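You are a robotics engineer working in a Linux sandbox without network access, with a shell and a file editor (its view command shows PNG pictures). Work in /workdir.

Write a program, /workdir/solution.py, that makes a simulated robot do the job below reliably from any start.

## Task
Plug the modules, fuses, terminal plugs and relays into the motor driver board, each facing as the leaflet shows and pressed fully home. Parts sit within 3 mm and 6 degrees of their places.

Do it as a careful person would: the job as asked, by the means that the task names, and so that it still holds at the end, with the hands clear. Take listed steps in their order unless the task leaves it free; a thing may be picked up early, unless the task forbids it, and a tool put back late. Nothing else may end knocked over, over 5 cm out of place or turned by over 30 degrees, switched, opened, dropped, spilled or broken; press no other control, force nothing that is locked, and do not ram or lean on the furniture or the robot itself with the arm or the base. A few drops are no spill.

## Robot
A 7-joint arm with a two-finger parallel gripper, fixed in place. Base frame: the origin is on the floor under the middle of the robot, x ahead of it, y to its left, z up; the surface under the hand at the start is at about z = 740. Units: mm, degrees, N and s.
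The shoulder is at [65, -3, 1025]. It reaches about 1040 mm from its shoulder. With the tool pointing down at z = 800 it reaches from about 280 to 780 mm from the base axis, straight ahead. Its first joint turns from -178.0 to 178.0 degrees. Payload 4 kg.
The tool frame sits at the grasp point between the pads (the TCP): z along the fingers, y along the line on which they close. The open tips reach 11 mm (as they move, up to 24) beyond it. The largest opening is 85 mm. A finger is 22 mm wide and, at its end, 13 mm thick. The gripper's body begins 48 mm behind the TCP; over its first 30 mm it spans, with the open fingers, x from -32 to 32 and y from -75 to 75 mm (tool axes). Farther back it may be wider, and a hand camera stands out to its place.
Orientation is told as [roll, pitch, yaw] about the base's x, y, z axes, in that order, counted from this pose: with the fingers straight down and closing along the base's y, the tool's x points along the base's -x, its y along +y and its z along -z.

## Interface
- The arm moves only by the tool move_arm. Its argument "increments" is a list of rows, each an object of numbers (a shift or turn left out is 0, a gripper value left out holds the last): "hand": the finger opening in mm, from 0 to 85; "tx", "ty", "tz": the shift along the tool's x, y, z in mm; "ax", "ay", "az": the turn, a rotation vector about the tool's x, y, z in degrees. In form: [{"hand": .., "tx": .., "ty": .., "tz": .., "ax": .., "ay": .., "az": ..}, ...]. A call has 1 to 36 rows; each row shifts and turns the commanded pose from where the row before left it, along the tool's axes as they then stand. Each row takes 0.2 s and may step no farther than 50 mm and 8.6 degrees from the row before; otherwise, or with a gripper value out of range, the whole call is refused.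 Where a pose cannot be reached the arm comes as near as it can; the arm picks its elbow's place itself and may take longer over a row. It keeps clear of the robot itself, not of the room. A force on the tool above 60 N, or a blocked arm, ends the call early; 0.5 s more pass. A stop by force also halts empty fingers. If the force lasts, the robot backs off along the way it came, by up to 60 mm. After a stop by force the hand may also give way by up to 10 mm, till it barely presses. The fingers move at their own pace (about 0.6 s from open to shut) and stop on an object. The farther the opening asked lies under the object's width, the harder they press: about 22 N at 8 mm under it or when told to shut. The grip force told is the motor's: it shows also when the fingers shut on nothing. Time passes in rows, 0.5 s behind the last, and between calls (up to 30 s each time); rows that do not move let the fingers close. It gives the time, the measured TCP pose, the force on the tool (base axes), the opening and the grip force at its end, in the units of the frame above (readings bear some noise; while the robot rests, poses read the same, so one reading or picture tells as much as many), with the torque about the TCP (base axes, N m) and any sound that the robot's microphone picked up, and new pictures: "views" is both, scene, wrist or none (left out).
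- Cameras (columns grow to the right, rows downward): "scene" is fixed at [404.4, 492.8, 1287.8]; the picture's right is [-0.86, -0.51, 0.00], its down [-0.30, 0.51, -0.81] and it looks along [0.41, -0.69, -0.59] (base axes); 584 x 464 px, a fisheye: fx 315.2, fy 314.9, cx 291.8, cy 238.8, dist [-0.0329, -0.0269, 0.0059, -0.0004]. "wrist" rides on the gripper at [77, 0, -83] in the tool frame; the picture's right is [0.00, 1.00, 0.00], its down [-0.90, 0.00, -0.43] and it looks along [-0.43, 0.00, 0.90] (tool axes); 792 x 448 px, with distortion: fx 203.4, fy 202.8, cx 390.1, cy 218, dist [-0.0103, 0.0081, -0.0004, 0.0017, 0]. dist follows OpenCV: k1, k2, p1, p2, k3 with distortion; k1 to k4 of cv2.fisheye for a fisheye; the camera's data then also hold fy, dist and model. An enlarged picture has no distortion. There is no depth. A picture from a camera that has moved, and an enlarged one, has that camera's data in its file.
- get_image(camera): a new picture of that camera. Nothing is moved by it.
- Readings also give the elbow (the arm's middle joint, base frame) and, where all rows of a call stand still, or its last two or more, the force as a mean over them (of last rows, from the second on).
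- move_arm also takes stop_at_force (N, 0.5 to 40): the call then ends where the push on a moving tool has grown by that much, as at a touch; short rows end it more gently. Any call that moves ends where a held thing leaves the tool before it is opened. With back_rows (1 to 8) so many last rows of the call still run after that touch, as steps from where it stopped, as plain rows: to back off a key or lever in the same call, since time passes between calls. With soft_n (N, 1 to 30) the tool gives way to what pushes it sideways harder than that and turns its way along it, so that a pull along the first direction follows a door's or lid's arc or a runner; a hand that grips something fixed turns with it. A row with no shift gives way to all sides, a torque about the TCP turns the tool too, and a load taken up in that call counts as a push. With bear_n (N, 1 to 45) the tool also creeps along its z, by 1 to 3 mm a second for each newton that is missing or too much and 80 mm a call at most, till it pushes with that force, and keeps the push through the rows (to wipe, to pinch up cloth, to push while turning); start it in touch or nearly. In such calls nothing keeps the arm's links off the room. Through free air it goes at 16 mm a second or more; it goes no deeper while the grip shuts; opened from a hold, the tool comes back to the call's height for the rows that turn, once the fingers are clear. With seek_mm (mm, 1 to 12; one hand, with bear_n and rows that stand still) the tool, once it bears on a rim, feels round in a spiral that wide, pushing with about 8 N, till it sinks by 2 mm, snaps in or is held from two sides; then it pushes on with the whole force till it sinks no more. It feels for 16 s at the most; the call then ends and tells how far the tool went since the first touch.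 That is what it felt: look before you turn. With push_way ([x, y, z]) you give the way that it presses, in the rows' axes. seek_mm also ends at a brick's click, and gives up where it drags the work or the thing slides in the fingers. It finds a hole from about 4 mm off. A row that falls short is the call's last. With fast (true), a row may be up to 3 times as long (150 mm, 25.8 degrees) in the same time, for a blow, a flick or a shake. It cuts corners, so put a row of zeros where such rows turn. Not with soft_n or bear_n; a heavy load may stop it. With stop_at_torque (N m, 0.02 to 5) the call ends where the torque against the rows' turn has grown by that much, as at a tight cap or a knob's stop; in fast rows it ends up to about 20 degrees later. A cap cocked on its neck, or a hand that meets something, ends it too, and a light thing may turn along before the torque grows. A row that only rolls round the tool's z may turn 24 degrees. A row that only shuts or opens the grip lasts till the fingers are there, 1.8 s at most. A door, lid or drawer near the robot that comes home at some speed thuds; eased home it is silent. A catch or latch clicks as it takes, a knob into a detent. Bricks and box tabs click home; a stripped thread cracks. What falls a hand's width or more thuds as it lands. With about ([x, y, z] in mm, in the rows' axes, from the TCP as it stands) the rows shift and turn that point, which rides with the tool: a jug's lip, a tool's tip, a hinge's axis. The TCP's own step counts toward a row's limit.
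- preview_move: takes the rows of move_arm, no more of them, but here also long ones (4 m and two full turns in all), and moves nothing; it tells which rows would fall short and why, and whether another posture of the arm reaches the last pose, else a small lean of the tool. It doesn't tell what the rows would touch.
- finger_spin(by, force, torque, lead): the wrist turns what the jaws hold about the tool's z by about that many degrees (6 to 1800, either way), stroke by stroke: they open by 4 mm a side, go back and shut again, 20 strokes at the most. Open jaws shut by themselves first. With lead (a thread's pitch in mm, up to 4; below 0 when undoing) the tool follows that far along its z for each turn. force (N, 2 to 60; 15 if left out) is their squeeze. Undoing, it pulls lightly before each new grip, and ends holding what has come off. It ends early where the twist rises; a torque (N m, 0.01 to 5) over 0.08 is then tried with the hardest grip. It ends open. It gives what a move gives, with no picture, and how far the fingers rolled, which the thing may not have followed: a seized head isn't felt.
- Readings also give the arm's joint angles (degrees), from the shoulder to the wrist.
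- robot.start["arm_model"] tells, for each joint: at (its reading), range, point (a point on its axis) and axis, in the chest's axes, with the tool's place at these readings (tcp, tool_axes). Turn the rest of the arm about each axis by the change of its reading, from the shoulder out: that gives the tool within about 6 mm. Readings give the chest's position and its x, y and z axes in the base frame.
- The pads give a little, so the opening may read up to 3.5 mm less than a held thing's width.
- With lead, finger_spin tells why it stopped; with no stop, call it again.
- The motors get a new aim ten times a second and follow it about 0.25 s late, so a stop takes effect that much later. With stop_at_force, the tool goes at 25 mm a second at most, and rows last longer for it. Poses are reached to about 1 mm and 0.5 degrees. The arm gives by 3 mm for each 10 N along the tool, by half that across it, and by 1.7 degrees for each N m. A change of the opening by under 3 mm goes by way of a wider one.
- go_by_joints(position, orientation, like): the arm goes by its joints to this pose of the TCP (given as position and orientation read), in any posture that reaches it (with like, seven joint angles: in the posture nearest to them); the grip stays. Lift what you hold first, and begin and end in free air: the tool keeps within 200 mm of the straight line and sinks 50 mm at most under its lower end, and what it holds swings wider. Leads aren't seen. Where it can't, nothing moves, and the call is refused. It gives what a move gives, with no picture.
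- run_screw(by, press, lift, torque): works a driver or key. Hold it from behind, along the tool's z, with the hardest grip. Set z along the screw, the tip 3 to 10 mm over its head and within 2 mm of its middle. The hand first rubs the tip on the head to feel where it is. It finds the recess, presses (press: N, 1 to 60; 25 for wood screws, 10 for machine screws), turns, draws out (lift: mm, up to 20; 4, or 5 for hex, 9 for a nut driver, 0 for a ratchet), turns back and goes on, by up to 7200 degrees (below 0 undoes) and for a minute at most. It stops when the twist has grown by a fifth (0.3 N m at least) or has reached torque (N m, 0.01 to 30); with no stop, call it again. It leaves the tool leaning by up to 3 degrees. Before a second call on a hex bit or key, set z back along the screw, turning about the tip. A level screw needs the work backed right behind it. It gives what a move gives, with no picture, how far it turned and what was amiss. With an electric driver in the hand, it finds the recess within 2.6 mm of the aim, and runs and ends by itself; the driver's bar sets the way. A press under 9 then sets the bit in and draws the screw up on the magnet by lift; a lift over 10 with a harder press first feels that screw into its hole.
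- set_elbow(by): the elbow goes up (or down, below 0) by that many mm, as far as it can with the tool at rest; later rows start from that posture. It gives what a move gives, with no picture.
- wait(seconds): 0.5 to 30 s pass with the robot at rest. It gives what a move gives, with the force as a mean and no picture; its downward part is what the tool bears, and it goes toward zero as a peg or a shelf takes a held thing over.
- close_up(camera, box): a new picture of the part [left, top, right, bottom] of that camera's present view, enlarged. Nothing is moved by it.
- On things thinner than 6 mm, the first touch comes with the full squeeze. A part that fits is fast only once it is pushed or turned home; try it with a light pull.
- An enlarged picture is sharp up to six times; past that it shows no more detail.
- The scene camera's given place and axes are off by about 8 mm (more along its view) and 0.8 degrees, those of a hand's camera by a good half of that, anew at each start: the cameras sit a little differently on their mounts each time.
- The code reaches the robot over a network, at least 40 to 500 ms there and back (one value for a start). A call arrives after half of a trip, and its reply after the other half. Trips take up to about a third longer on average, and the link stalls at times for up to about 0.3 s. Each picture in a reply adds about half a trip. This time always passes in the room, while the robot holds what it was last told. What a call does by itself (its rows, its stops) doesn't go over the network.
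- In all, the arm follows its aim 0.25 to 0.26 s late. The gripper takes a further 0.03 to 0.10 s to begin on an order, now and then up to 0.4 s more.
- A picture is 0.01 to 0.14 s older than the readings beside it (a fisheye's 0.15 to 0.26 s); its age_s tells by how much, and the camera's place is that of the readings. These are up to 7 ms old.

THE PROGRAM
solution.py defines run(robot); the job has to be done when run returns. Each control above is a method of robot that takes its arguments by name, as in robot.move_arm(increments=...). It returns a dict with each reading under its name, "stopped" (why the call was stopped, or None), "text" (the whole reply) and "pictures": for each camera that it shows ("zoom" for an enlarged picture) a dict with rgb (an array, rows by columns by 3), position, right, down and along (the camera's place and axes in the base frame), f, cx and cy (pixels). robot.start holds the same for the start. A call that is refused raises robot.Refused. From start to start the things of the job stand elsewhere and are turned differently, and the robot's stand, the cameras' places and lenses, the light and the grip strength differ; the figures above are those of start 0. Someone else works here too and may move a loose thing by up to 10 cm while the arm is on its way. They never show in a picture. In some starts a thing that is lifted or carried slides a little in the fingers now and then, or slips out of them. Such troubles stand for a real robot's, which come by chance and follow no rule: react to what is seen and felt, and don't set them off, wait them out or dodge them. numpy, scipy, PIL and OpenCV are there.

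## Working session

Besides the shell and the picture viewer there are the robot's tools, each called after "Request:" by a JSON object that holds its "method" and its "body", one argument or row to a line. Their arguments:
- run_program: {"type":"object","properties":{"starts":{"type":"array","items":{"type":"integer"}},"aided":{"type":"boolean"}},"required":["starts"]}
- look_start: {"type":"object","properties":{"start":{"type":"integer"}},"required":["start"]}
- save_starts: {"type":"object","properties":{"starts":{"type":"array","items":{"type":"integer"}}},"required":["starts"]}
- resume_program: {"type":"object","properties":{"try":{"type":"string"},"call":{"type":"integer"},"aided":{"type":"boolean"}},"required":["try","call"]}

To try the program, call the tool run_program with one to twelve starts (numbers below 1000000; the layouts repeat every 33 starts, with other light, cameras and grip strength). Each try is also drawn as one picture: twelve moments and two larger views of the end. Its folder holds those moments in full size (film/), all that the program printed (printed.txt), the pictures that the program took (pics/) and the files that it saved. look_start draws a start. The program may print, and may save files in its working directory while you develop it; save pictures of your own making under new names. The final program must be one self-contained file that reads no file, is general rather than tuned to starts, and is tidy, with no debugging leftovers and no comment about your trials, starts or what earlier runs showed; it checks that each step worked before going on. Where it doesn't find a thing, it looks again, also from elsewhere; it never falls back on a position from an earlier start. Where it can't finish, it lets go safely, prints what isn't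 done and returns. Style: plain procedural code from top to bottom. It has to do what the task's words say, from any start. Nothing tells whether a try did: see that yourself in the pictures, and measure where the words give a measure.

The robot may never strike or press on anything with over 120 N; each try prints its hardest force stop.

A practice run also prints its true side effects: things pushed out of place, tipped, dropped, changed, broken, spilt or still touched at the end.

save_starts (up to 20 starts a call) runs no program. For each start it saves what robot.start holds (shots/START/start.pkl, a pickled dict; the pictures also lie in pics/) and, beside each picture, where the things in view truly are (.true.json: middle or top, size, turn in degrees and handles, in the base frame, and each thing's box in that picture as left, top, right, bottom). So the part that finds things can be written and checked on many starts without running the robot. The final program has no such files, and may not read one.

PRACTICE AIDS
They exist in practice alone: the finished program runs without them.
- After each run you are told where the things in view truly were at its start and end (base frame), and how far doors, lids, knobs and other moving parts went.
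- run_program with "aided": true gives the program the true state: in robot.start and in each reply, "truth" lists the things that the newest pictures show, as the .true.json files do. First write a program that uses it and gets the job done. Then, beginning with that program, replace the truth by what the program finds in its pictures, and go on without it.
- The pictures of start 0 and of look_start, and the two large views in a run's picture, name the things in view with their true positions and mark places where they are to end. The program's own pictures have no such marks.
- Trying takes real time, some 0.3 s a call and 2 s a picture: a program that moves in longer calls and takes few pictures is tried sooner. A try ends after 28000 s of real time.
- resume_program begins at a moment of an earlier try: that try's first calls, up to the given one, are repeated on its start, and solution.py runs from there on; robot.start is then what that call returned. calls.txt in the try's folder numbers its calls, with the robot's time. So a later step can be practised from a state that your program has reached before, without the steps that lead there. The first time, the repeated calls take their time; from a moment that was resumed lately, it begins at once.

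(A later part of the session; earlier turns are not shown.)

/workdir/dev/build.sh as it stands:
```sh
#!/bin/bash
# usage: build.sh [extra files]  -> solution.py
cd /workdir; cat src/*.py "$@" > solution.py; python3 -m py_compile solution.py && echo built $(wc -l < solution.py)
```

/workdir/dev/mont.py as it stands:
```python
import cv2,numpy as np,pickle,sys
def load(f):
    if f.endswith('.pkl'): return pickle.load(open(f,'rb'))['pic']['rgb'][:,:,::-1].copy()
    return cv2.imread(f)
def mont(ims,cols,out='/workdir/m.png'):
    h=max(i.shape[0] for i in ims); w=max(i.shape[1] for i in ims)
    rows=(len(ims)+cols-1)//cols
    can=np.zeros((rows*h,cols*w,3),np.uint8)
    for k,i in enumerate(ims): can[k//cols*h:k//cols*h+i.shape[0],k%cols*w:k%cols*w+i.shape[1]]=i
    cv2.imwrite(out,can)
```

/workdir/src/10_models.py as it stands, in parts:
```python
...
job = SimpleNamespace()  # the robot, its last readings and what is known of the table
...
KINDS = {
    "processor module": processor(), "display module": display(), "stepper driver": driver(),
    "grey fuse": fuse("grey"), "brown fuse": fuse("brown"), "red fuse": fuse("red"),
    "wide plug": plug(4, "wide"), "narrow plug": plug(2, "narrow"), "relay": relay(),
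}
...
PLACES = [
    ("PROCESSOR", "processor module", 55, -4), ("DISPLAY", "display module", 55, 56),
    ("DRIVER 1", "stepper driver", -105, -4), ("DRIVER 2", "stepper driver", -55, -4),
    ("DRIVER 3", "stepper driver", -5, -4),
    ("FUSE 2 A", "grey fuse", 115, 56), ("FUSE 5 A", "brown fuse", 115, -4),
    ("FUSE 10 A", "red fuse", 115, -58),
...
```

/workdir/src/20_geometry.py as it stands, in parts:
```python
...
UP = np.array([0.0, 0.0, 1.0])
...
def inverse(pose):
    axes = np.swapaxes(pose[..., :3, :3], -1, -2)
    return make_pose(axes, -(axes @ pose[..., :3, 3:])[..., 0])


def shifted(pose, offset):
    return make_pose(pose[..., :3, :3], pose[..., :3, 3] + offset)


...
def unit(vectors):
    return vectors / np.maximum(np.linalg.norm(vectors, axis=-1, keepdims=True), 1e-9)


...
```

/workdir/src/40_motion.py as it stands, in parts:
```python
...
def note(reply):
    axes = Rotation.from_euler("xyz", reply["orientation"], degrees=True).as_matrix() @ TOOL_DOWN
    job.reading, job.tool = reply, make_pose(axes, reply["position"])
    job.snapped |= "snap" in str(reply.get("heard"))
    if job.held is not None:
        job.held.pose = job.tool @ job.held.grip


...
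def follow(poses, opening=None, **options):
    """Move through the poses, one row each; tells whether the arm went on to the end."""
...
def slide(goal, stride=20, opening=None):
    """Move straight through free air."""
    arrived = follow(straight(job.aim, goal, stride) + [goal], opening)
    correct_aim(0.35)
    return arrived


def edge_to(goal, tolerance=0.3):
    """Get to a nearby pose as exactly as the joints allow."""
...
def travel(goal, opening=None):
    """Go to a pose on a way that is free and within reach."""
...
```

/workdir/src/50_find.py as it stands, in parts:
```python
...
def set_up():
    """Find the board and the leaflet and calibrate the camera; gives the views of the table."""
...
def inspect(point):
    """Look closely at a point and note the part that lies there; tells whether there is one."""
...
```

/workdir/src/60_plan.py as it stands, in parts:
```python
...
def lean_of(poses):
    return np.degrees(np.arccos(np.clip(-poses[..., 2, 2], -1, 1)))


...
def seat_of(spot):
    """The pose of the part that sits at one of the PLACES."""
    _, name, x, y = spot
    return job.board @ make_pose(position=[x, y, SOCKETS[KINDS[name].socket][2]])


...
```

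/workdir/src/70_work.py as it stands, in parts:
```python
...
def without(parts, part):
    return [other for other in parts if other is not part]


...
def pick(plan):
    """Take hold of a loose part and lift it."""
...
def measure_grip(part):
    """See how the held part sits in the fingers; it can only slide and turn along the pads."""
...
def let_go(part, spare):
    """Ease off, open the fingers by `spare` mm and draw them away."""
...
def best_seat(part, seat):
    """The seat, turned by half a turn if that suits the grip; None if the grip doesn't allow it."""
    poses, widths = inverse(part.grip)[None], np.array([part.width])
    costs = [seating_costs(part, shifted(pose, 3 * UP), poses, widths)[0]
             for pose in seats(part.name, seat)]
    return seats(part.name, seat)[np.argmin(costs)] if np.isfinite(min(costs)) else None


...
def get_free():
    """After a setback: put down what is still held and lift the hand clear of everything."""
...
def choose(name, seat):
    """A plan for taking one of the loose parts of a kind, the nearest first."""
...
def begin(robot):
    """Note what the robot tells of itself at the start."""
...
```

View /workdir/runs/013_start0/film.png

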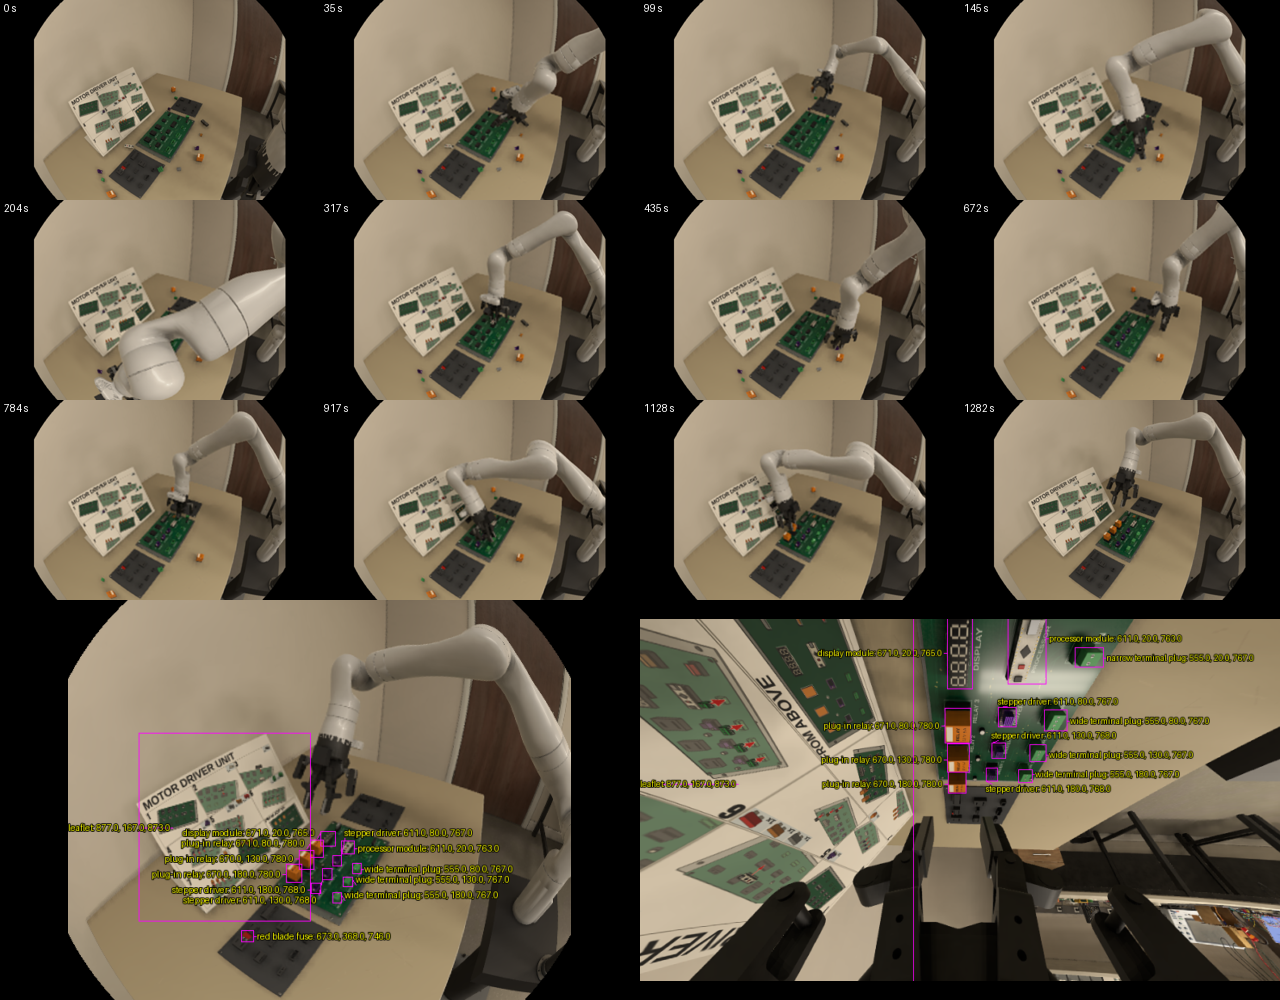

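```bash
cd /workdir; python3 - <<'E'
import sys; sys.path.insert(0,'dev')
exec(open('dev/lib.py').read())
ims=[]
for n in (95,96,97,98,99,100,101,102,103,104,105,155):
    v=pickle.load(open(f'runs/013_start0/v{n:03d}.pkl','rb')); im=cv2.resize(v.rgb[:,:,::-1],(500,283)); cv2.putText(im,str(n),(5,20),0,0.7,(0,255,255),2); ims.append(im)
cv2.imwrite('m.png',np.vstack([np.hstack(ims[i:i+3]) for i in range(0,12,3)]))
E
python3 -c "
import json
for t in json.load(open('/workdir/shots/0/pics/000_scene.true.json'))['things']: print({k:v for k,v in t.items() if k!='box'})"
```

```text
{'name': 'plug-in relay', 'centre': [622.0, 499.0, 761.0], 'size': [22.0, 28.0, 42.0], 'yaw': 155.0, 'tilt': 0, 'foot_top_z': [740.0, 782.0]}
{'name': 'plug-in relay', 'centre': [408.0, 157.0, 761.0], 'size': [22.0, 28.0, 42.0], 'yaw': -77.0, 'tilt': 0, 'foot_top_z': [740.0, 782.0]}
{'name': 'plug-in relay', 'centre': [775.0, -301.0, 761.0], 'size': [22.0, 28.0, 42.0], 'yaw': 145.0, 'tilt': 0, 'foot_top_z': [740.0, 782.0]}
{'name': 'stepper driver', 'centre': [441.0, 103.0, 751.0], 'size': [20.0, 16.0, 22.0], 'yaw': -149.0, 'tilt': 0, 'foot_top_z': [740.0, 762.0]}
{'name': 'stepper driver', 'centre': [743.0, 451.0, 751.0], 'size': [20.0, 16.0, 22.0], 'yaw': 32.0, 'tilt': 0, 'foot_top_z': [740.0, 762.0]}
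{'name': 'wide terminal plug', 'centre': [535.0, 283.0, 751.0], 'size': [20.0, 14.0, 20.0], 'yaw': 142.0, 'tilt': 90, 'foot_top_z': [744.0, 758.0]}
{'name': 'wide terminal plug', 'centre': [569.0, -75.0, 754.0], 'size': [20.0, 14.0, 20.0], 'yaw': -158.0, 'tilt': 0, 'foot_top_z': [744.0, 764.0]}
{'name': 'wide terminal plug', 'centre': [715.0, -222.0, 750.0], 'size': [20.0, 14.0, 20.0], 'yaw': 178.0, 'tilt': 0, 'foot_top_z': [740.0, 760.0]}
{'name': 'display module', 'centre': [461.0, -81.0, 749.0], 'size': [50.0, 19.0, 18.0], 'yaw': -29.0, 'tilt': 0, 'foot_top_z': [740.0, 757.0]}
{'name': 'processor module', 'centre': [727.0, 256.0, 747.0], 'size': [46.0, 18.0, 14.0], 'yaw': -156.0, 'tilt': 0, 'foot_top_z': [740.0, 754.0]}
{'name': 'narrow terminal plug', 'centre': [703.0, 472.0, 750.0], 'size': [10.0, 14.0, 20.0], 'yaw': 19.0, 'tilt': 0, 'foot_top_z': [740.0, 760.0]}
{'name': 'red blade fuse', 'centre': [673.0, 368.0, 746.0], 'size': [19.0, 5.0, 19.0], 'yaw': -1.0, 'tilt': 87, 'foot_top_z': [743.0, 749.0]}
{'name': 'brown blade fuse', 'centre': [455.0, 6.0, 742.0], 'size': [19.0, 5.0, 19.0], 'yaw': -87.0, 'tilt': 87, 'foot_top_z': [739.0, 745.0]}
{'name': 'grey blade fuse', 'centre': [468.0, 241.0, 742.0], 'size': [19.0, 5.0, 19.0], 'yaw': 35.0, 'tilt': 87, 'foot_top_z': [739.0, 745.0]}
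```

View /workdir/m.png

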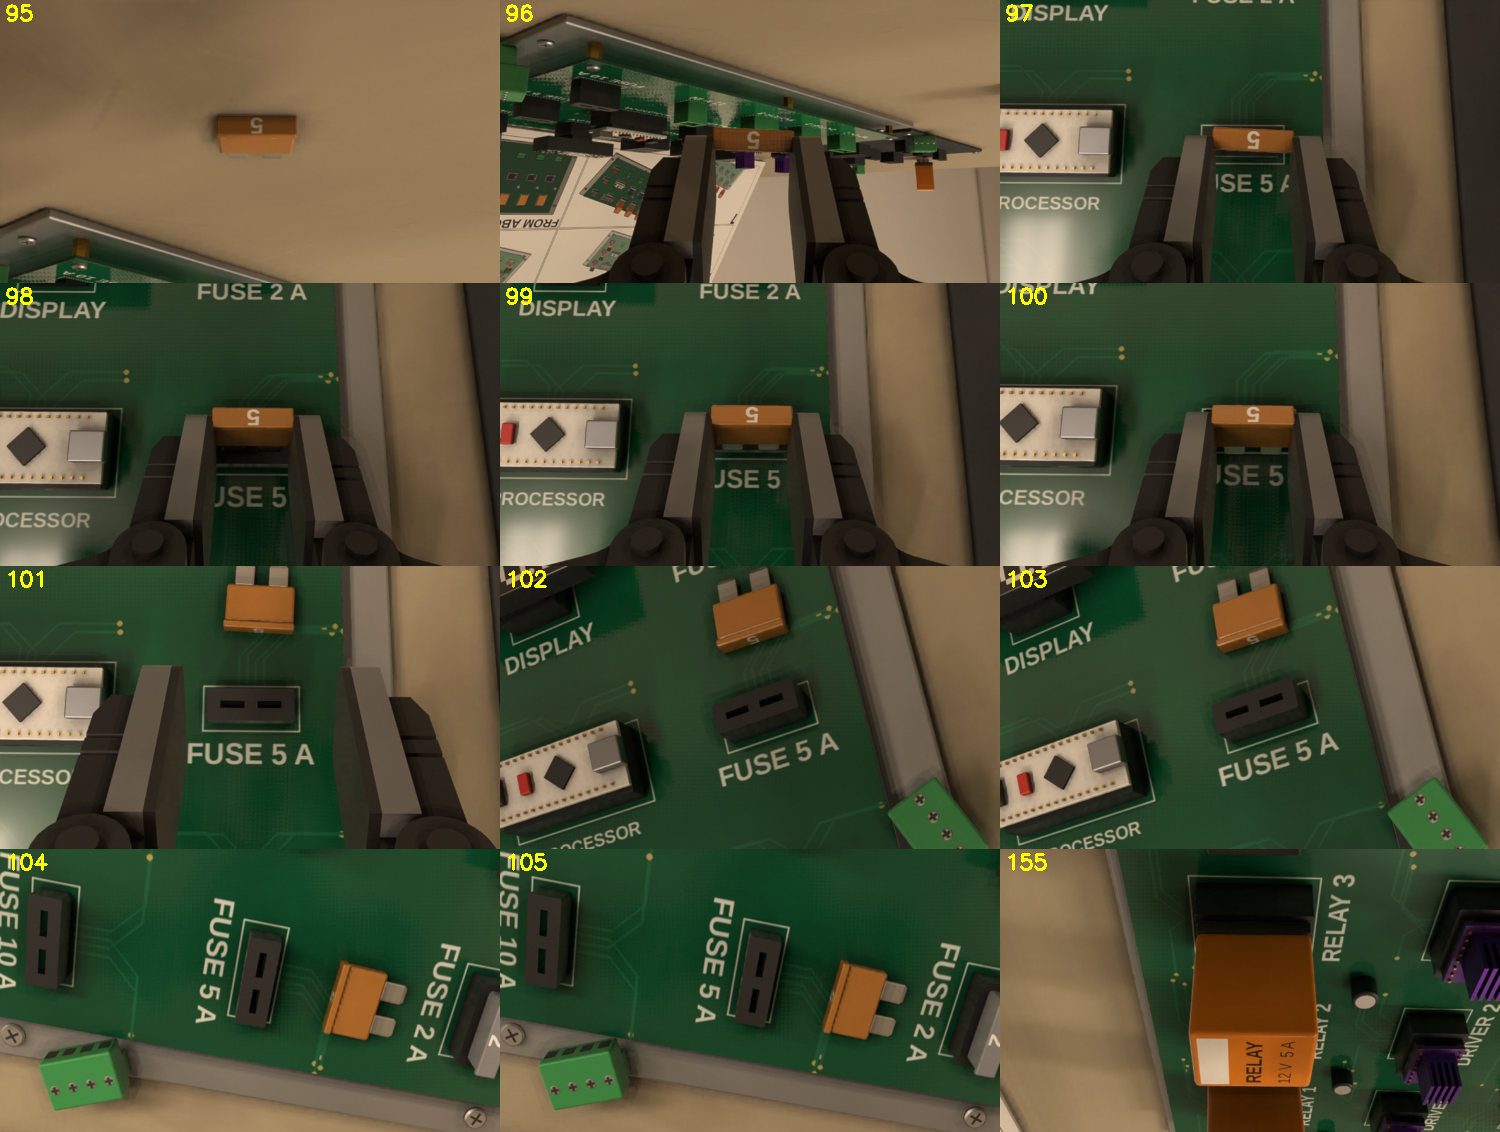

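```bash
cd /workdir
head -3 runs/013_start0/calls.txt | cut -c1-200; awk '{print}' runs/013_start0/calls.txt | cut -c1-120 | grep -nE ' 6(3[0-9]|4[0-4])\.[0-9]' | head -30; cut -c1-120 runs/013_start2/calls.txt | grep -E ' (46[0-9]|47[0-2]|107[4-7])\.[0-9]' | head -30
```

```text
1 1.4 s move_arm
2 1.4 s preview_move
3 5.6 s move_arm
457:457 630.8 s move_arm
458:458 630.9 s close_up
459:459 633.6 s move_arm
460:460 634.5 s move_arm
461:461 635.5 s move_arm
462:462 636.5 s move_arm
463:463 637.4 s move_arm
464:464 639.0 s move_arm
465:465 640.1 s move_arm
466:466 641.3 s move_arm
467:467 642.4 s move_arm
468:468 643.6 s move_arm
469:469 644.5 s move_arm
248 460.9 s move_arm
249 461.2 s close_up
250 462.8 s move_arm
251 464.0 s move_arm
252 465.2 s move_arm
253 466.5 s move_arm
254 467.7 s move_arm
255 469.5 s move_arm
256 471.0 s move_arm
257 472.8 s move_arm
671 1074.8 s move_arm
672 1075.9 s move_arm
673 1077.7 s move_arm
```

```bash
cd /workdir; cat > dev/x_ins.py <<'E'


def run(robot):
    job.robot, job.held, job.snapped = robot, None, False
    note(robot.start); job.aim=job.tool; ref=job.tool.copy()
    closing=unit(ref[:3,1]*[1,1,0]); al=np.cross(closing,UP)
    np.set_printoptions(precision=1,suppress=True,linewidth=200)
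    print('closing',closing,'lean',lean_of(ref),'open',job.reading['opening'])
    for off in (3,-3,2,-2,1.4,-1.4,0.9,0):
        p=shifted(ref,off*al); slide(shifted(p,2*UP)); edge_to(p,0.25)
        idle=np.array(job.reading['ft_force']); s='off %.1f (%.2f) '%(off,(job.tool[:3,3]-ref[:3,3])@al)
        for h in np.arange(1,12,1.0):
            follow([shifted(p,-h*UP)]*2); f=job.reading['ft_force']-idle; d=job.tool[:3,3]-ref[:3,3]
            s+=' %.1f/%.1f:%.0f(%.0f)'%(-d[2]-1.5,d@al,f[2],f@al)
            if f[2]>9.5 or -d[2]-1.5>3.5: break
        print(s, job.snapped)
        slide(shifted(p,2*UP),stride=2)
        r=robot.close_up(camera='wrist',box=[330,160,462,290])
        if job.snapped: break
E
dev/build.sh dev/x_ins.py
```

```text
built 2087
```

Request:
{"method": "resume_program", "body": {
  "try": "013_start0",
  "call": 463
}}

```text
start 0: the program ran to its end; ended at 736 s after 108 calls; force stops 0; side effects: none; picture: runs/014_start0/film.png
truly, at the start (base frame, mm): plug-in relay middle [622.0, 499.0, 761.0], turned 155.0 degrees; plug-in relay middle [408.0, 157.0, 761.0], turned -77.0 degrees; plug-in relay middle [775.0, -301.0, 761.0], turned 145.0 degrees; stepper driver middle [441.0, 103.0, 751.0], turned -149.0 degrees; stepper driver middle [743.0, 451.0, 751.0], turned 32.0 degrees; wide terminal plug middle [535.0, 283.0, 751.0], turned 142.0 degrees; wide terminal plug middle [569.0, -75.0, 754.0], turned -158.0 degrees; wide terminal plug middle [715.0, -222.0, 750.0], turned 178.0 degrees; display module middle [461.0, -81.0, 749.0], turned -29.0 degrees; processor module middle [727.0, 256.0, 747.0], turned -156.0 degrees; narrow terminal plug middle [703.0, 472.0, 750.0], turned 19.0 degrees;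 red blade fuse middle [673.0, 368.0, 746.0], turned -1.0 degrees; brown blade fuse middle [455.0, 6.0, 742.0], turned -87.0 degrees; grey blade fuse middle [468.0, 241.0, 742.0], turned 35.0 degrees
truly, at the end (base frame, mm): plug-in relay middle [622.0, 499.0, 761.0], turned 155.0 degrees; plug-in relay middle [408.0, 157.0, 761.0], turned -77.0 degrees; plug-in relay middle [775.0, -301.0, 761.0], turned 145.0 degrees; stepper driver middle [611.0, 130.0, 771.0], turned -90.0 degrees; stepper driver middle [608.0, 50.0, 765.0], turned 85.0 degrees; stepper driver middle [693.0, -91.0, 750.0], turned 161.0 degrees; wide terminal plug middle [535.0, 283.0, 751.0], turned 142.0 degrees; wide terminal plug middle [569.0, -75.0, 754.0], turned -158.0 degrees; wide terminal plug middle [715.0, -222.0, 750.0], turned 178.0 degrees; display module middle [460.0, -82.0, 749.0], turned -29.0 degrees; processor module middle [577.0, 3.0, 760.0], turned -112.0 degrees; narrow terminal plug middle [703.0, 472.0, 750.0], turned 19.0 degrees; red blade fuse middle [673.0, 368.0, 746.0], turned -1.0 degrees; brown blade fuse middle [455.0, 6.0, 742.0], turned -87.0 degrees; grey blade fuse middle [468.0, 241.0, 742.0], turned 35.0 degrees; leaflet middle [877.0, 167.0, 873.0], turned -93.0 degrees
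closing [-0.  1. -0.] lean 42.800848144147054 open 9.2
off 3.0 (3.20)  -0.1/3.3:-0(-1) 0.8/3.4:-1(-1) 1.8/3.4:-0(0) 3.0/3.3:1(0) 3.9/3.4:-1(-1) False
off -3.0 (-2.59)  -1.1/-2.6:0(-0) 0.1/-3.5:-0(-0) 1.1/-3.7:0(-0) 3.4/-3.8:-1(-0) 4.6/-3.8:0(-0) False
off 2.0 (1.89)  -0.1/1.8:0(1) 0.6/1.9:1(-0) 2.1/1.3:1(0) 3.0/2.2:1(-0) 4.0/1.9:1(-1) False
off -2.0 (-1.79)  -1.1/-2.5:-1(-1) 0.1/-2.8:0(-1) 1.2/-2.7:0(-2) 2.2/-2.7:-1(-1) 3.5/-2.2:-0(-2) 4.3/-2.4:-0(-1) False
off 1.4 (0.60)  -0.3/2.3:0(-0) 0.9/2.1:-1(-0) 1.9/1.9:1(0) 3.0/1.6:0(1) 2.9/1.7:-0(-0) 5.0/2.5:0(-0) False
off -1.4 (-1.40)  -0.3/-0.6:-1(-1) 0.7/-0.4:-1(-1) 1.0/-1.8:-2(-1) 2.0/-0.4:-0(-0) 3.1/-1.7:-1(-0) 4.1/-1.6:-1(-2) False
off 0.9 (1.19)  -0.8/1.2:1(-1) 0.2/1.2:1(-1) 1.5/0.2:1(-0) 1.5/0.2:1(-0) 3.5/0.0:1(-0) 4.4/0.2:1(-0) False
off 0.0 (-0.31)  -0.8/0.9:0(0) 0.4/-0.3:-0(1) 1.6/-0.7:0(1) 2.9/-0.5:0(0) 3.8/-0.4:0(2) False
```

```bash
cd /workdir
cat > dev/x_ins.py <<'E'


def plug_in(part, seat):
    pins = KINDS[part.name].pin_length
    seat = best_seat(part, seat)
    travel(shifted(seat @ inverse(part.grip), (pins + 40) * UP))
    slide(shifted(seat @ inverse(part.grip), (pins + 12) * UP)); measure_grip(part)
    ref=seat @ inverse(part.grip); al=seat[:3,1]
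    print(part.name,'lean',lean_of(ref),'open',job.reading['opening'],'closing.al',ref[:3,1]@al)
    for off in (2.5,-2.0,1.5,-1.1,0.7,0):
        p=shifted(ref,off*al+(pins+1.5)*UP); slide(shifted(p,2*UP)); edge_to(p,0.25)
        idle=np.array(job.reading['ft_force']); s='off %.1f (%.2f) '%(off,(job.tool[:3,3]-ref[:3,3])@al)
        for h in np.arange(1,12,1.0):
            follow([shifted(p,-h*UP)]*2); f=job.reading['ft_force']-idle; d=job.tool[:3,3]-ref[:3,3]
            s+=' %.1f/%.1f:%.0f(%.0f)'%(pins-d[2],d@al,f[2],f@al)
            if f[2]>(9.5 if 'fuse' in part.name else 12) or pins-d[2]>2.5: break
        print(s, job.snapped)
        if job.snapped: break
        slide(shifted(p,8*UP),stride=2)
        measure_grip(part); ref=seat @ inverse(part.grip)
    else:
        p=shifted(ref,2.0*al+(pins+1.0)*UP); slide(shifted(p,2*UP)); edge_to(p,0.25)
        t=job.reading['time']
        r=job.robot.move_arm(increments=[{}]*4,bear_n=20,seek_mm=4,push_way=list(map(float,job.tool[:3,:3].T@-UP))); note(r); job.aim=job.tool
        print('SEEK',r['time']-t,job.tool[:3,3]-ref[:3,3],r['text'][:900])
        measure_grip(part)
    let_go(part,8); part.pose=seat
    return True

def run(robot):
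    begin(robot); set_up()
    x=job.board[1,3]
    todo=[((544,317),7),((696,177),12),((387,197),2),((590,438),8)] if x<50 else [((468,241),5),((408,157),12),((441,103),2),((727,256),0)]
    for (x,y),k in todo:
        inspect(np.array([x,y,749.])); seat=seat_of(PLACES[k]); plan=choose(PLACES[k][1],seat); part=plan.part
        try:
            job.snapped=False; pick(plan); plug_in(part,seat); job.loose, job.fitted = without(job.loose, part), job.fitted + [part]
        except Setback as e: print(e); get_free()
E
dev/build.sh dev/trace.py dev/x_ins.py
```

```text
built 2178
```

Request:
{"method": "run_program", "body": {
  "starts": [2,0]
}}

```text
start 2: the program ran to its end; ended at 998 s after 670 calls; force stops 0; side effects: none; picture: runs/015_start2/film.png
truly, at the start (base frame, mm): plug-in relay middle [697.0, 177.0, 761.0], turned -153.0 degrees; plug-in relay middle [676.0, 37.0, 761.0], turned -22.0 degrees; plug-in relay middle [393.0, -17.0, 761.0], turned 41.0 degrees; stepper driver middle [388.0, 197.0, 751.0], turned 8.0 degrees; stepper driver middle [528.0, 441.0, 751.0], turned -42.0 degrees; stepper driver middle [461.0, -376.0, 751.0], turned -168.0 degrees; wide terminal plug middle [591.0, 438.0, 750.0], turned 53.0 degrees; wide terminal plug middle [547.0, -207.0, 754.0], turned -99.0 degrees; wide terminal plug middle [357.0, -142.0, 750.0], turned -118.0 degrees; display module middle [607.0, -171.0, 753.0], turned -152.0 degrees; processor module middle [360.0, 110.0, 747.0], turned 97.0 degrees; narrow terminal plug middle [707.0, 324.0, 750.0], turned -134.0 degrees; red blade fuse middle [546.0, 318.0, 746.0], turned -56.0 degrees; brown blade fuse middle [667.0, -187.0, 742.0], turned 72.0 degrees;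 grey blade fuse middle [744.0, 301.0, 742.0], turned -60.0 degrees
truly, at the end (base frame, mm): plug-in relay middle [697.0, 177.0, 761.0], turned -153.0 degrees; plug-in relay middle [676.0, 37.0, 761.0], turned -22.0 degrees; plug-in relay middle [621.0, 131.0, 780.0], turned -91.0 degrees; stepper driver middle [561.0, 130.0, 768.0], turned -90.0 degrees; stepper driver middle [461.0, -376.0, 751.0], turned -168.0 degrees; wide terminal plug middle [505.0, 130.0, 767.0], turned -90.0 degrees; wide terminal plug middle [547.0, -207.0, 754.0], turned -99.0 degrees; wide terminal plug middle [357.0, -142.0, 750.0], turned -118.0 degrees; display module middle [607.0, -171.0, 753.0], turned -152.0 degrees; processor module middle [360.0, 110.0, 747.0], turned 97.0 degrees; narrow terminal plug middle [707.0, 324.0, 750.0], turned -134.0 degrees; brown blade fuse middle [667.0, -187.0, 742.0], turned 72.0 degrees; grey blade fuse middle [744.0, 301.0, 742.0], turned -60.0 degrees; leaflet middle [854.0, 0.0, 873.0], turned -93.0 degrees
 touch: [-2.3, 2.1, -7.2]
chest position: [0.2, -0.0, 1024.8]
chest axes: [[1.0, 0.0, 0.0], [0.0, 1.0, 0.0], [0.0, 0.0, 1.0]]
heard: snap
stopped in row 4: it sank and bears again, or is held from two sides; the commanded pose is now the measured one
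stepper driver lean 0.4707242716803116 open 11.5 closing.al 0.0017552914328001741
off 2.5 (2.72)  -0.5/2.2:1(-1) -0.4/2.4:2(-0) -0.3/2.4:5(-1) -0.2/2.7:4(0) -0.2/3.1:6(-1) -0.2/3.1:7(0) -0.1/3.2:9(-2) -0.1/3.5:11(-1) 0.1/4.0:13(-1) False
off -2.0 (-1.91)  -0.9/-1.7:-1(-0) -0.8/-1.6:3(0) -0.7/-1.3:5(1) -0.6/-1.3:6(-0) -0.5/-1.2:7(-0) -0.3/-1.1:9(1) -0.2/-0.9:11(-0) -0.2/-1.0:13(-0) False
off 1.5 (0.96)  -0.9/0.9:2(-1) -0.0/1.1:2(-3) 0.2/1.1:4(-3) 0.2/1.1:4(-3) 0.4/1.1:5(-3) 0.8/0.8:8(-4) 1.4/0.9:8(-5) 2.5/1.0:9(-4) 2.8/1.0:9(-4) False
off -1.1 (-0.51)  -1.1/-0.7:-1(3) -1.0/-0.8:0(2) 0.1/-0.6:2(3) 0.3/-0.6:3(3) 0.7/-0.7:5(2) 0.9/-0.6:6(1) 1.6/-0.4:7(-2) 1.9/-0.5:6(-0) 2.3/-0.5:9(0) 4.3/-0.6:8(-1) True
wide plug lean 0.18940320525865806 open 14.1 closing.al -0.9999958952528004
off 2.5 (2.37)  -0.1/2.7:0(-0) 0.8/2.4:1(1) 0.9/2.8:3(-0) 0.9/2.7:4(-0) 1.0/2.8:5(0) 1.3/3.1:9(-2) 1.3/3.4:9(-2) 1.3/3.5:11(-0) 1.4/3.6:12(-2) 1.5/3.8:14(-1) False
off -2.0 (-1.82)  0.1/-1.9:-0(0) 1.2/-1.7:1(0) 1.1/-0.4:1(3) 1.8/-0.3:2(4) 2.2/-0.3:2(2) 2.7/-0.1:4(4) False
off 1.5 (1.29)  -0.1/1.8:-1(0) 0.9/1.9:-1(1) 1.3/2.1:0(0) 1.4/2.0:3(-0) 1.5/2.3:4(-0) 1.5/2.5:6(-1) 1.5/2.8:7(0) 1.3/2.9:9(-1) 1.3/3.1:11(-0) 1.4/3.6:12(-2) False
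off -1.1 (-1.03)  -0.2/-1.7:-0(2) 1.0/-1.8:-0(1) 1.5/-1.5:0(2) 1.7/-1.5:2(2) 1.8/-0.3:1(4) 2.0/-0.1:3(5) 2.3/-0.3:4(4) 2.8/-0.2:7(4) False
off 0.7 (0.11)  -0.5/0.8:0(-0) 0.2/0.6:1(-1) 1.3/0.3:1(-1) 1.8/0.0:4(-1) 2.3/0.2:5(0) 2.5/0.2:5(-0) False
off 0.0 (0.32)  -0.8/0.0:1(-1) 0.1/-0.2:0(1) 1.0/0.3:1(2) 1.5/0.2:1(4) 2.1/0.1:4(1) 2.4/0.0:3(2) 2.9/0.2:5(2) False
SEEK 3.8999999999999773 [ 0.16  0.61 -1.59] time: 990.9
position: [504.6, 129.8, 789.5]
orientation: [-0.5, -0.2, 89.8]
ft_force: [0.7, -0.3, 0.3]
mean force: [-2.31, -0.17, 9.04]
torque: [0.01, 0.01, 0.02]
opening: 14.1
finger_force: 21.3
joint angles: [20.2, 39.7, 6.2, 102.9, -6.7, 37.2, -100.3]
elbow: [316.2, 89.2, 1347.1]
joints allow a turn about the tool's z of: [120.0, -340.0]
the tool went since the first touch: [-0.2, 0.3, -6.1]
chest position: [0.2, -0.0, 1024.8]
chest axes: [[1.0, 0.0, 0.0], [0.0, 1.0, 0.0], [0.0, 0.0, 1.0]]
heard: snap
stopped in row 4: it sank and bears again, or is held from two sides; the commanded pose is now the measured one

start 0: the program ran to its end; ended at 667 s after 543 calls; force stops 0; side effects: none; picture: runs/015_start0/film.png
truly, at the start (base frame, mm): plug-in relay middle [622.0, 499.0, 761.0], turned 155.0 degrees; plug-in relay middle [408.0, 157.0, 761.0], turned -77.0 degrees; plug-in relay middle [775.0, -301.0, 761.0], turned 145.0 degrees; stepper driver middle [441.0, 103.0, 751.0], turned -149.0 degrees; stepper driver middle [743.0, 451.0, 751.0], turned 32.0 degrees; wide terminal plug middle [535.0, 283.0, 751.0], turned 142.0 degrees; wide terminal plug middle [569.0, -75.0, 754.0], turned -158.0 degrees; wide terminal plug middle [715.0, -222.0, 750.0], turned 178.0 degrees; display module middle [461.0, -81.0, 749.0], turned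 -29.0 degrees; processor module middle [727.0, 256.0, 747.0], turned -156.0 degrees; narrow terminal plug middle [703.0, 472.0, 750.0], turned 19.0 degrees; red blade fuse middle [673.0, 368.0, 746.0], turned -1.0 degrees; brown blade fuse middle [455.0, 6.0, 742.0], turned -87.0 degrees; grey blade fuse middle [468.0, 241.0, 742.0], turned 35.0 degrees
truly, at the end (base frame, mm): plug-in relay middle [622.0, 499.0, 761.0], turned 155.0 degrees; plug-in relay middle [670.0, 180.0, 782.0], turned -91.0 degrees; plug-in relay middle [775.0, -301.0, 761.0], turned 145.0 degrees; stepper driver middle [611.0, 180.0, 768.0], turned -90.0 degrees; stepper driver middle [743.0, 451.0, 751.0], turned 32.0 degrees; wide terminal plug middle [535.0, 283.0, 751.0], turned 142.0 degrees; wide terminal plug middle [569.0, -75.0, 754.0], turned -158.0 degrees; display module middle [461.0, -81.0, 749.0], turned -29.0 degrees; processor module middle [611.0, 20.0, 765.0], turned -90.0 degrees; narrow terminal plug middle [703.0, 472.0, 750.0], turned 19.0 degrees; red blade fuse middle [673.0, 368.0, 746.0], turned -1.0 degrees; brown blade fuse middle [455.0, 6.0, 742.0], turned -87.0 degrees; grey blade fuse middle [671.0, -40.0, 768.0], turned 90.0 degrees; leaflet middle [877.0, 167.0, 873.0], turned -93.0 degrees
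 67.9, 20.3, 54.2, -31.2]
elbow: [399.0, 58.9, 1265.6]
joints allow a turn about the tool's z of: [190.0, -230.0]
the tool went since the first touch: [-3.5, 0.8, -3.9]
chest position: [0.1, -0.0, 1024.9]
chest axes: [[1.0, 0.0, -0.0001], [0.0, 1.0, 0.0001], [0.0001, -0.0001, 1.0]]
stepper driver lean 0.3832305363379885 open 11.8 closing.al 0.002827029468479376
off 2.5 (1.38)  -1.2/1.5:2(-1) -0.9/1.5:3(-2) -0.3/1.5:3(-3) -0.1/1.7:5(-5) -0.0/1.6:5(-2) 0.2/1.6:6(-4) 1.1/1.8:7(-5) 1.4/1.8:9(-5) 1.5/1.8:9(-5) 1.9/1.8:9(-6) 2.9/1.9:9(-6) False
off -2.0 (-1.78)  -1.0/-2.5:0(-1) -0.8/-2.4:2(0) -0.7/-2.2:3(0) -0.9/-1.8:6(1) -0.9/-1.5:5(1) -0.7/-1.0:8(-1) -0.6/0.1:9(-1) -0.6/0.3:10(0) -0.5/0.4:12(-0) -0.5/0.4:12(-1) -0.4/0.2:15(-1) False
off 1.5 (1.24)  -1.1/1.0:0(-0) -0.9/0.9:1(0) -0.7/0.9:3(-1) -0.3/0.7:4(-2) 0.1/0.7:7(-2) 1.0/0.8:6(-0) 1.5/0.8:8(-0) 1.9/0.8:8(-1) 2.1/0.9:10(-2) 4.2/0.6:7(-2) True
processor module lean 7.801884038507951 open 18.1 closing.al 0.9999970612672449
off 2.5 (2.60)  -0.4/2.4:-0(-0) -0.3/2.6:2(1) -0.2/2.5:4(1) -0.2/3.3:5(-1) -0.2/3.4:5(-0) -0.0/3.4:9(0) -0.0/3.3:9(1) 2.4/4.2:9(1) 2.4/4.2:8(1) 3.1/4.4:9(1) False
off -2.0 (-2.96)  -0.6/-2.0:-0(0) 0.0/-2.0:1(1) 0.2/-1.8:4(-1) 0.3/-1.6:4(-2) 0.8/-1.4:4(0) 1.0/-1.4:5(2) 1.2/-1.4:7(0) 1.6/-1.3:8(-2) 2.0/-1.4:10(-2) 2.1/-1.4:11(-2) 2.2/-1.4:12(-3) False
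off 1.5 (0.16)  -0.4/1.4:0(0) -0.7/1.5:-1(-0) 1.3/0.3:0(-3) 1.5/0.4:2(-4) 2.3/0.6:2(-4) 2.5/0.6:3(-4) False
off -1.1 (-0.53)  -1.0/-0.5:-0(1) -1.0/-0.5:1(1) -0.5/-0.3:1(1) -0.1/-0.3:3(0) 0.3/-0.2:4(2) 0.3/-0.2:3(0) 0.7/-0.2:6(-1) 0.9/-0.2:8(-1) 1.2/-0.2:8(-1) 1.2/-0.2:8(-2) 1.9/-0.4:11(-3) False
off 0.7 (0.13)  -1.5/0.2:3(-1) -0.5/0.0:2(-0) 0.2/0.0:3(0) 0.6/0.0:4(-2) 0.7/0.2:6(-2) 0.9/0.2:8(-4) 1.5/0.1:10(-3) 2.2/0.2:12(-4) 2.5/0.2:12(-4) False
off 0.0 (0.22)  -0.9/-0.1:1(-1) -0.1/-0.1:2(-2) 0.3/0.0:4(-4) 0.6/0.1:6(-5) 0.8/0.1:8(-6) 0.8/0.1:8(-6) 0.9/0.1:10(-7) 1.9/0.0:10(-7) 2.2/-0.1:10(-4) 2.4/-0.4:12(-4) 2.8/-0.4:15(-5) False
SEEK 17.0 [0.   0.48 2.45] time: 661.5
position: [610.6, 18.8, 788.0]
orientation: [0.7, 8.1, -89.8]
ft_force: [1.0, -2.1, 2.7]
mean force: [-1.45, -0.66, 7.59]
torque: [-0.05, 0.02, -0.02]
opening: 17.8
finger_force: 18.2
joint angles: [-24.3, 55.9, -40.8, 82.7, 31.7, 52.6, 68.6]
elbow: [375.7, -146.8, 1266.2]
joints allow a turn about the tool's z of: [310.0, -130.0]
the tool went since the first touch: [-0.6, 0.4, -3.6]
chest position: [-0.0, 0.1, 1024.9]
chest axes: [[1.0, 0.0, 0.0], [0.0, 1.0, 0.0], [0.0, 0.0, 1.0]]
```

```bash
cd /workdir; for s in 0 2; do grep -E '^(off|grey|red|relay|SEEK|the tool went|heard|stopped)' runs/015_start$s/printed.txt | head -22 | cut -c1-260; grep measure_grip runs/015_start$s/log.txt | cut -c1-110| head -18; done
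```

```text
grey fuse lean 33.450227532305 open 19.3 closing.al 0.0006772502645804816
off 2.5 (2.59)  -0.5/2.8:0(-0) -0.1/2.9:1(-0) 0.2/2.6:3(0) 0.4/2.8:5(-1) 0.5/3.5:5(-0) 5.4/4.0:-0(3) False
off -2.0 (-1.60)  -1.3/-1.6:-0(-0) -0.9/-1.4:2(-0) -0.0/-1.3:1(-1) 0.1/-1.3:3(-2) 0.7/-1.4:5(-3) 1.1/-1.3:6(-4) 1.1/-1.4:7(-3) 2.2/-1.5:6(-1) 2.5/-1.5:8(-2) 2.9/-1.5:8(-3) False
off 1.5 (1.23)  -1.3/2.0:1(-0) -0.8/2.2:1(1) -0.4/2.3:2(-0) 0.0/2.9:3(-0) 0.0/2.9:2(0) 0.2/3.2:4(1) 1.3/4.4:3(2) 1.5/4.8:6(1) 1.5/4.8:6(2) 1.9/5.2:7(2) 2.3/5.6:8(3) False
off -1.1 (-0.78)  -0.8/-0.7:2(0) 1.3/-0.9:0(-1) 1.1/-0.8:2(-0) 3.3/-1.1:1(-0) False
off 0.7 (0.88)  -0.8/0.9:1(0) -0.1/0.9:1(-0) 1.2/1.1:3(-1) 1.4/1.1:3(-2) 1.6/0.9:5(-3) 1.8/0.9:5(-2) 2.7/1.0:6(-2) False
off 0.0 (0.04)  -0.3/0.0:2(-0) 0.4/-0.2:3(-0) 0.9/-0.2:4(1) 1.1/-0.1:4(2) 1.3/0.0:5(-0) 1.3/0.0:5(-1) 1.9/-0.2:8(-1) 3.2/-0.1:9(-1) False
SEEK 13.199999999999989 [-2.83 -0.46 -6.76] time: 225.7
the tool went since the first touch: [-6.3, -0.7, -11.0]
heard: snap
stopped in row 4: it sank and bears again, or is held from two sides; the commanded pose is now the measured one
relay lean 0.08398599147507606 open 21.5 closing.al 0.004709341571069101
off 2.5 (2.37)  -0.2/2.9:0(1) -0.0/4.1:0(1) -0.0/4.1:3(-1) -0.0/4.1:3(-1) -0.0/4.0:5(0) -0.0/4.0:6(0) -0.0/4.0:7(-0) -0.0/3.9:8(1) 0.1/3.9:11(-1) 0.1/3.9:12(-0) False
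off -2.0 (-1.17)  -1.3/-2.6:2(1) -0.1/-2.5:1(1) -0.0/-1.4:4(1) 0.1/-2.0:5(1) 0.1/-2.0:8(-1) 0.1/-1.9:10(-2) 1.1/0.0:7(0) 1.3/-0.1:8(0) 1.4/-0.1:10(1) 1.6/-0.1:11(-1) 1.5/-0.2:12(1) False
off 1.5 (1.84)  -1.3/0.9:1(-0) -0.2/1.0:2(-1) 0.6/1.1:3(-1) 0.7/1.1:4(-4) 0.9/1.0:6(-2) 0.9/1.0:6(-2) 1.0/1.0:8(-3) 1.1/0.9:8(-2) 1.1/1.0:10(-5) 1.8/0.9:11(-2) 2.4/1.2:12(-6) False
off -1.1 (-1.31)  -1.3/-1.1:0(2) -0.4/-0.6:2(-0) 0.5/-1.0:4(2) 0.9/-1.0:7(1) 1.1/-0.7:6(1) 1.4/-0.6:7(-2) 1.4/-0.6:8(-2) 1.5/-0.6:10(-2) 1.5/-0.6:10(-1) 2.4/-0.8:10(-3) 2.4/-0.8:11(-3) False
off 0.7 (0.56)  -0.9/0.9:0(-2) -0.2/0.6:1(-2) 0.8/0.4:2(-3) 0.9/0.5:4(-4) 1.2/0.5:5(-5) 1.2/0.5:6(-3) 1.2/0.5:6(-4) 1.3/0.5:7(-5) 1.5/0.5:8(-5) 1.7/0.6:10(-7) 2.6/0.5:10(-8) False
off 0.0 (0.11)  -1.3/0.1:0(1) -0.2/0.5:2(-1) 0.5/0.4:4(-1) 0.9/0.3:4(-0) 1.3/0.2:5(-2) 1.6/0.2:7(-2) 1.7/0.2:8(-3) 1.7/0.2:8(-3) 2.1/0.1:10(-3) 3.0/0.4:11(-4) False
SEEK 17.399999999999977 [-2.41  1.11  2.42] time: 399.5
the tool went since the first touch: [-3.5, 0.8, -3.9]
off 2.5 (1.38)  -1.2/1.5:2(-1) -0.9/1.5:3(-2) -0.3/1.5:3(-3) -0.1/1.7:5(-5) -0.0/1.6:5(-2) 0.2/1.6:6(-4) 1.1/1.8:7(-5) 1.4/1.8:9(-5) 1.5/1.8:9(-5) 1.9/1.8:9(-6) 2.9/1.9:9(-6) False
off -2.0 (-1.78)  -1.0/-2.5:0(-1) -0.8/-2.4:2(0) -0.7/-2.2:3(0) -0.9/-1.8:6(1) -0.9/-1.5:5(1) -0.7/-1.0:8(-1) -0.6/0.1:9(-1) -0.6/0.3:10(0) -0.5/0.4:12(-0) -0.5/0.4:12(-1) -0.4/0.2:15(-1) False
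  96.9    measure_grip -> v17 agree 0.35 r[ 0.1 -8.2 -0.1] t[ 0.7 -1.2  1.4] open 19.3 f 19 SLID
 108.4  measure_grip -> v18 agree 0.53 r[ 0.2  4.1 -0.1] t[ 1.6 -0.6 -0.5] open 19.3 f 19 SLID
 123.3  measure_grip -> v19 agree 0.56 r[ 0.  -0.2 -0. ] t[-0.4  0.3 -0.3] open 19.3 f 19 
 141.2  measure_grip -> v20 agree 0.61 r[ 0.1 -9.5 -0.1] t[-1.   0.3 -0.5] open 19.3 f 19 SLID
 161.8  measure_grip -> v21 agree 0.65 r[ 0.  -0.2 -0. ] t[0.7 0.7 0.5] open 18.8 f 19 
 173.4  measure_grip -> v22 agree 0.92 r[ 0.  25.3 -0. ] t[ 2.3  0.7 -1. ] open 18.8 f 19 SLID
 190.8  measure_grip -> v23 agree 0.76 r[-0.   0.2  0. ] t[0.3 0.2 0. ] open 18.8 f 19 
 206.7  measure_grip -> v24 agree 0.85 r[-0.   0.3  0. ] t[0.3 0.1 0.1] open 18.8 f 19 
 225.7  measure_grip -> v25 agree 0.00 r[-0. -0.  0.] t[ 0. -0.  0.] open 18.3 f 18 
 261.2    measure_grip -> v29 agree 0.68 r[-0.2  0.1  0.3] t[ 0.1  0.4 -0.7] open 21.5 f 20 
 264.8  measure_grip -> v30 agree 0.76 r[-0.1 -0.   0.3] t[ 0.4  0.5 -0.5] open 21.5 f 20 
 282.8  measure_grip -> v31 agree 0.76 r[ 0.  -0.6  0.2] t[ 0.3  0.6 -0.7] open 21.5 f 20 
 301.9  measure_grip -> v32 agree 0.75 r[-0.  -0.4  0.3] t[ 0.2  0.7 -1. ] open 21.5 f 20 
 322.4  measure_grip -> v33 agree 0.73 r[-0.  -1.8  0.3] t[-0.2  0.7 -1. ] open 21.5 f 20 
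 339.0  measure_grip -> v34 agree 0.78 r[ 0.  -0.4  0.2] t[ 0.4  0.5 -0.9] open 21.5 f 20 
 358.2  measure_grip -> v35 agree 0.78 r[-0.  -0.8  0.3] t[ 0.2  0.6 -0.8] open 21.5 f 20 
 376.3  measure_grip -> v36 agree 0.73 r[-0.  -0.7  0.3] t[ 0.1  0.5 -0.9] open 21.5 f 20 
 399.5  measure_grip -> v37 agree 0.80 r[ 0.  -1.8  0.2] t[-0.2  0.5 -1. ] open 21.5 f 20 
red fuse lean 37.46668795784339 open 19.4 closing.al 4.624258127548291e-05
off 2.5 (2.49)  -1.5/2.6:0(0) -1.4/2.8:3(-1) -1.3/3.1:4(-1) -1.2/3.0:6(-0) -0.9/3.4:7(-1) 4.5/4.0:-1(2) False
off -2.0 (-1.96)  -0.9/-1.9:-0(0) -0.3/-1.6:2(1) -0.2/-1.3:3(0) -0.2/-1.3:4(0) -0.0/-1.5:7(1) -0.0/-1.7:8(-0) 0.2/-1.1:9(-0) 1.3/-1.2:8(0) 1.6/-1.1:11(-1) False
off 1.5 (1.34)  -0.9/1.3:0(-1) 0.3/1.4:2(-1) 0.6/1.4:3(-0) 1.0/1.3:4(-1) 1.5/1.4:5(-1) 1.7/1.5:6(-2) 2.1/1.5:10(-2) 3.0/1.4:9(-2) False
off -1.1 (-1.28)  -0.1/-1.3:1(-1) 0.4/-1.3:1(-0) 0.6/-1.2:3(-0) 0.7/-1.1:5(0) 0.8/-0.8:6(0) 0.9/-1.0:9(0) 1.2/-0.9:10(0) False
off 0.7 (1.33)  -0.7/1.0:-0(0) 0.0/1.1:1(-1) 0.4/1.0:2(2) 1.0/0.9:4(1) 1.2/0.8:4(2) 1.5/0.8:4(2) 2.5/0.9:6(1) False
off 0.0 (0.00)  -0.5/0.6:-1(-1) 0.0/0.5:2(-1) 0.2/0.5:4(-0) 0.2/0.5:4(-1) 0.3/0.6:6(0) 0.3/0.3:8(1) 0.5/0.4:9(1) 0.5/0.5:10(-1) False
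SEEK 9.399999999999977 [ 2.03  0.14 -0.86] time: 246.7
the tool went since the first touch: [0.4, 0.1, -5.3]
heard: snap
relay lean 45.16985639358617 open 28.2 closing.al -0.9999821151983689
off 2.5 (1.99)  0.0/2.2:-1(0) 0.5/3.1:1(1) 0.6/3.1:2(-1) 0.6/3.1:4(1) 0.7/3.1:6(-1) 0.7/3.2:8(-1) 0.7/3.1:9(1) 0.7/3.1:10(1) 0.7/3.1:11(-0) 0.7/3.2:12(-1) 0.7/3.3:14(-0) False
off -2.0 (-2.15)  -0.8/-2.3:1(-1) 0.4/-2.4:0(-0) 0.6/-2.2:1(0) 0.6/-2.2:3(0) 0.6/-2.2:6(0) 0.7/-2.2:7(-2) 0.7/-2.1:8(-2) 0.7/-2.0:10(-2) 0.7/-2.0:11(-2) 0.7/-1.6:12(-2) False
off 1.5 (1.18)  -1.0/1.3:-1(-1) -0.1/0.5:1(-3) 0.4/0.6:1(-4) 1.0/0.9:3(-3) 1.1/0.8:5(-3) 1.4/0.8:5(-4) 1.9/0.6:7(-5) 2.0/0.6:10(-5) 2.2/0.6:9(-6) 3.1/0.9:11(-4) False
off -1.1 (-1.04)  -0.8/-0.3:0(-2) -0.1/-0.2:-0(3) 0.3/-0.0:2(2) 0.9/-0.1:2(1) 1.1/-0.3:3(2) 1.2/-0.4:6(1) 1.7/-0.1:7(-1) 1.8/-0.2:8(1) 1.9/-0.2:8(1) 2.2/-0.0:10(-1) 2.1/-0.1:12(-1) False
off 0.7 (-0.25)  -0.8/0.7:0(-1) -0.3/0.6:2(-1) 0.4/0.8:3(-0) 1.0/0.6:4(-0) 1.1/0.6:5(0) 1.3/0.6:6(-1) 1.5/0.6:9(-2) 1.7/0.5:10(-2) 2.0/0.5:12(-3) 2.6/0.6:10(-1) False
off 0.0 (-0.07)  -0.2/0.8:1(1) 0.1/0.5:-0(2) 1.0/0.5:3(1) 1.0/0.6:4(2) 1.3/0.6:5(0) 1.4/0.6:6(1) 1.5/0.8:7(-1) 1.8/0.8:9(0) 2.0/0.8:10(-1) 3.2/0.5:10(-1) False
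SEEK 5.600000000000023 [-0.25  2.28 -0.48] time: 696.6
the tool went since the first touch: [-2.3, 2.1, -7.2]
heard: snap
stopped in row 4: it sank and bears again, or is held from two sides; the commanded pose is now the measured one
off 2.5 (2.72)  -0.5/2.2:1(-1) -0.4/2.4:2(-0) -0.3/2.4:5(-1) -0.2/2.7:4(0) -0.2/3.1:6(-1) -0.2/3.1:7(0) -0.1/3.2:9(-2) -0.1/3.5:11(-1) 0.1/4.0:13(-1) False
 107.1    measure_grip -> v17 agree 0.28 r[ 0.1  0.  -0. ] t[-0.2  0.1 -0.1] open 19.4 f 19 
 114.4  measure_grip -> v18 agree 0.32 r[-0. -0.  0.] t[ 0.5 -0.   0.3] open 19.4 f 19 
 131.4  measure_grip -> v19 agree 0.34 r[-0.   7.7  0. ] t[ 2.3 -0.3  0.3] open 19.4 f 19 SLID
 153.4  measure_grip -> v20 agree 0.79 r[ 0.2 -0.1 -0.2] t[-0.6 -0.4 -0.6] open 18.8 f 18 
 173.2  measure_grip -> v21 agree 0.79 r[ 0.2 -0.1 -0.2] t[-0.8 -0.5 -0.7] open 18.8 f 19 
 191.9  measure_grip -> v22 agree 0.77 r[ 0.2 -0.1 -0.2] t[-0.8 -0.4 -0.8] open 18.8 f 19 
 210.5  measure_grip -> v23 agree 0.87 r[ 0.2  3.2 -0.3] t[-0.2 -0.3 -2. ] open 18.8 f 20 SLID
 230.8  measure_grip -> v24 agree 0.72 r[ 0.1  0.1 -0.1] t[0.5 0.  0.6] open 18.8 f 19 
 246.7  measure_grip -> v25 agree 0.95 r[ 0.1  0.4 -0.1] t[0.2 0.  0.3] open 18.8 f 19 
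 538.2    measure_grip -> v72 agree 0.92 r[-0.3 -0.  -0.2] t[ 0.2 -0.7  0.3] open 28.2 f 19 
 545.9  measure_grip -> v73 agree 0.91 r[ 0.2 -0.2  0.3] t[0.2 0.6 0. ] open 28.2 f 19 
 569.7  measure_grip -> v74 agree 0.91 r[ 0.1 -0.1  0.2] t[-0.   0.4 -0.2] open 28.2 f 20 
 592.1  measure_grip -> v75 agree 0.92 r[0.2 0.  0.2] t[ 0.2  0.5 -0. ] open 28.2 f 19 
 614.5  measure_grip -> v76 agree 0.82 r[0.1 0.1 0.4] t[0.  0.6 0. ] open 28.2 f 20 
 638.4  measure_grip -> v77 agree 0.92 r[0.1 0.1 0.3] t[0.4 0.5 0.2] open 28.2 f 19 
 661.0  measure_grip -> v78 agree 0.95 r[-0.   0.4  0.3] t[-0.1  0.3  0. ] open 28.2 f 20 
 683.4  measure_grip -> v79 agree 0.97 r[0.1 0.2 0.4] t[0.3 0.6 0.2] open 28.2 f 19 
 696.6  measure_grip -> v80 agree 0.93 r[-0.   0.3  0.4] t[0.2 0.3 0.1] open 28.2 f 19 
```

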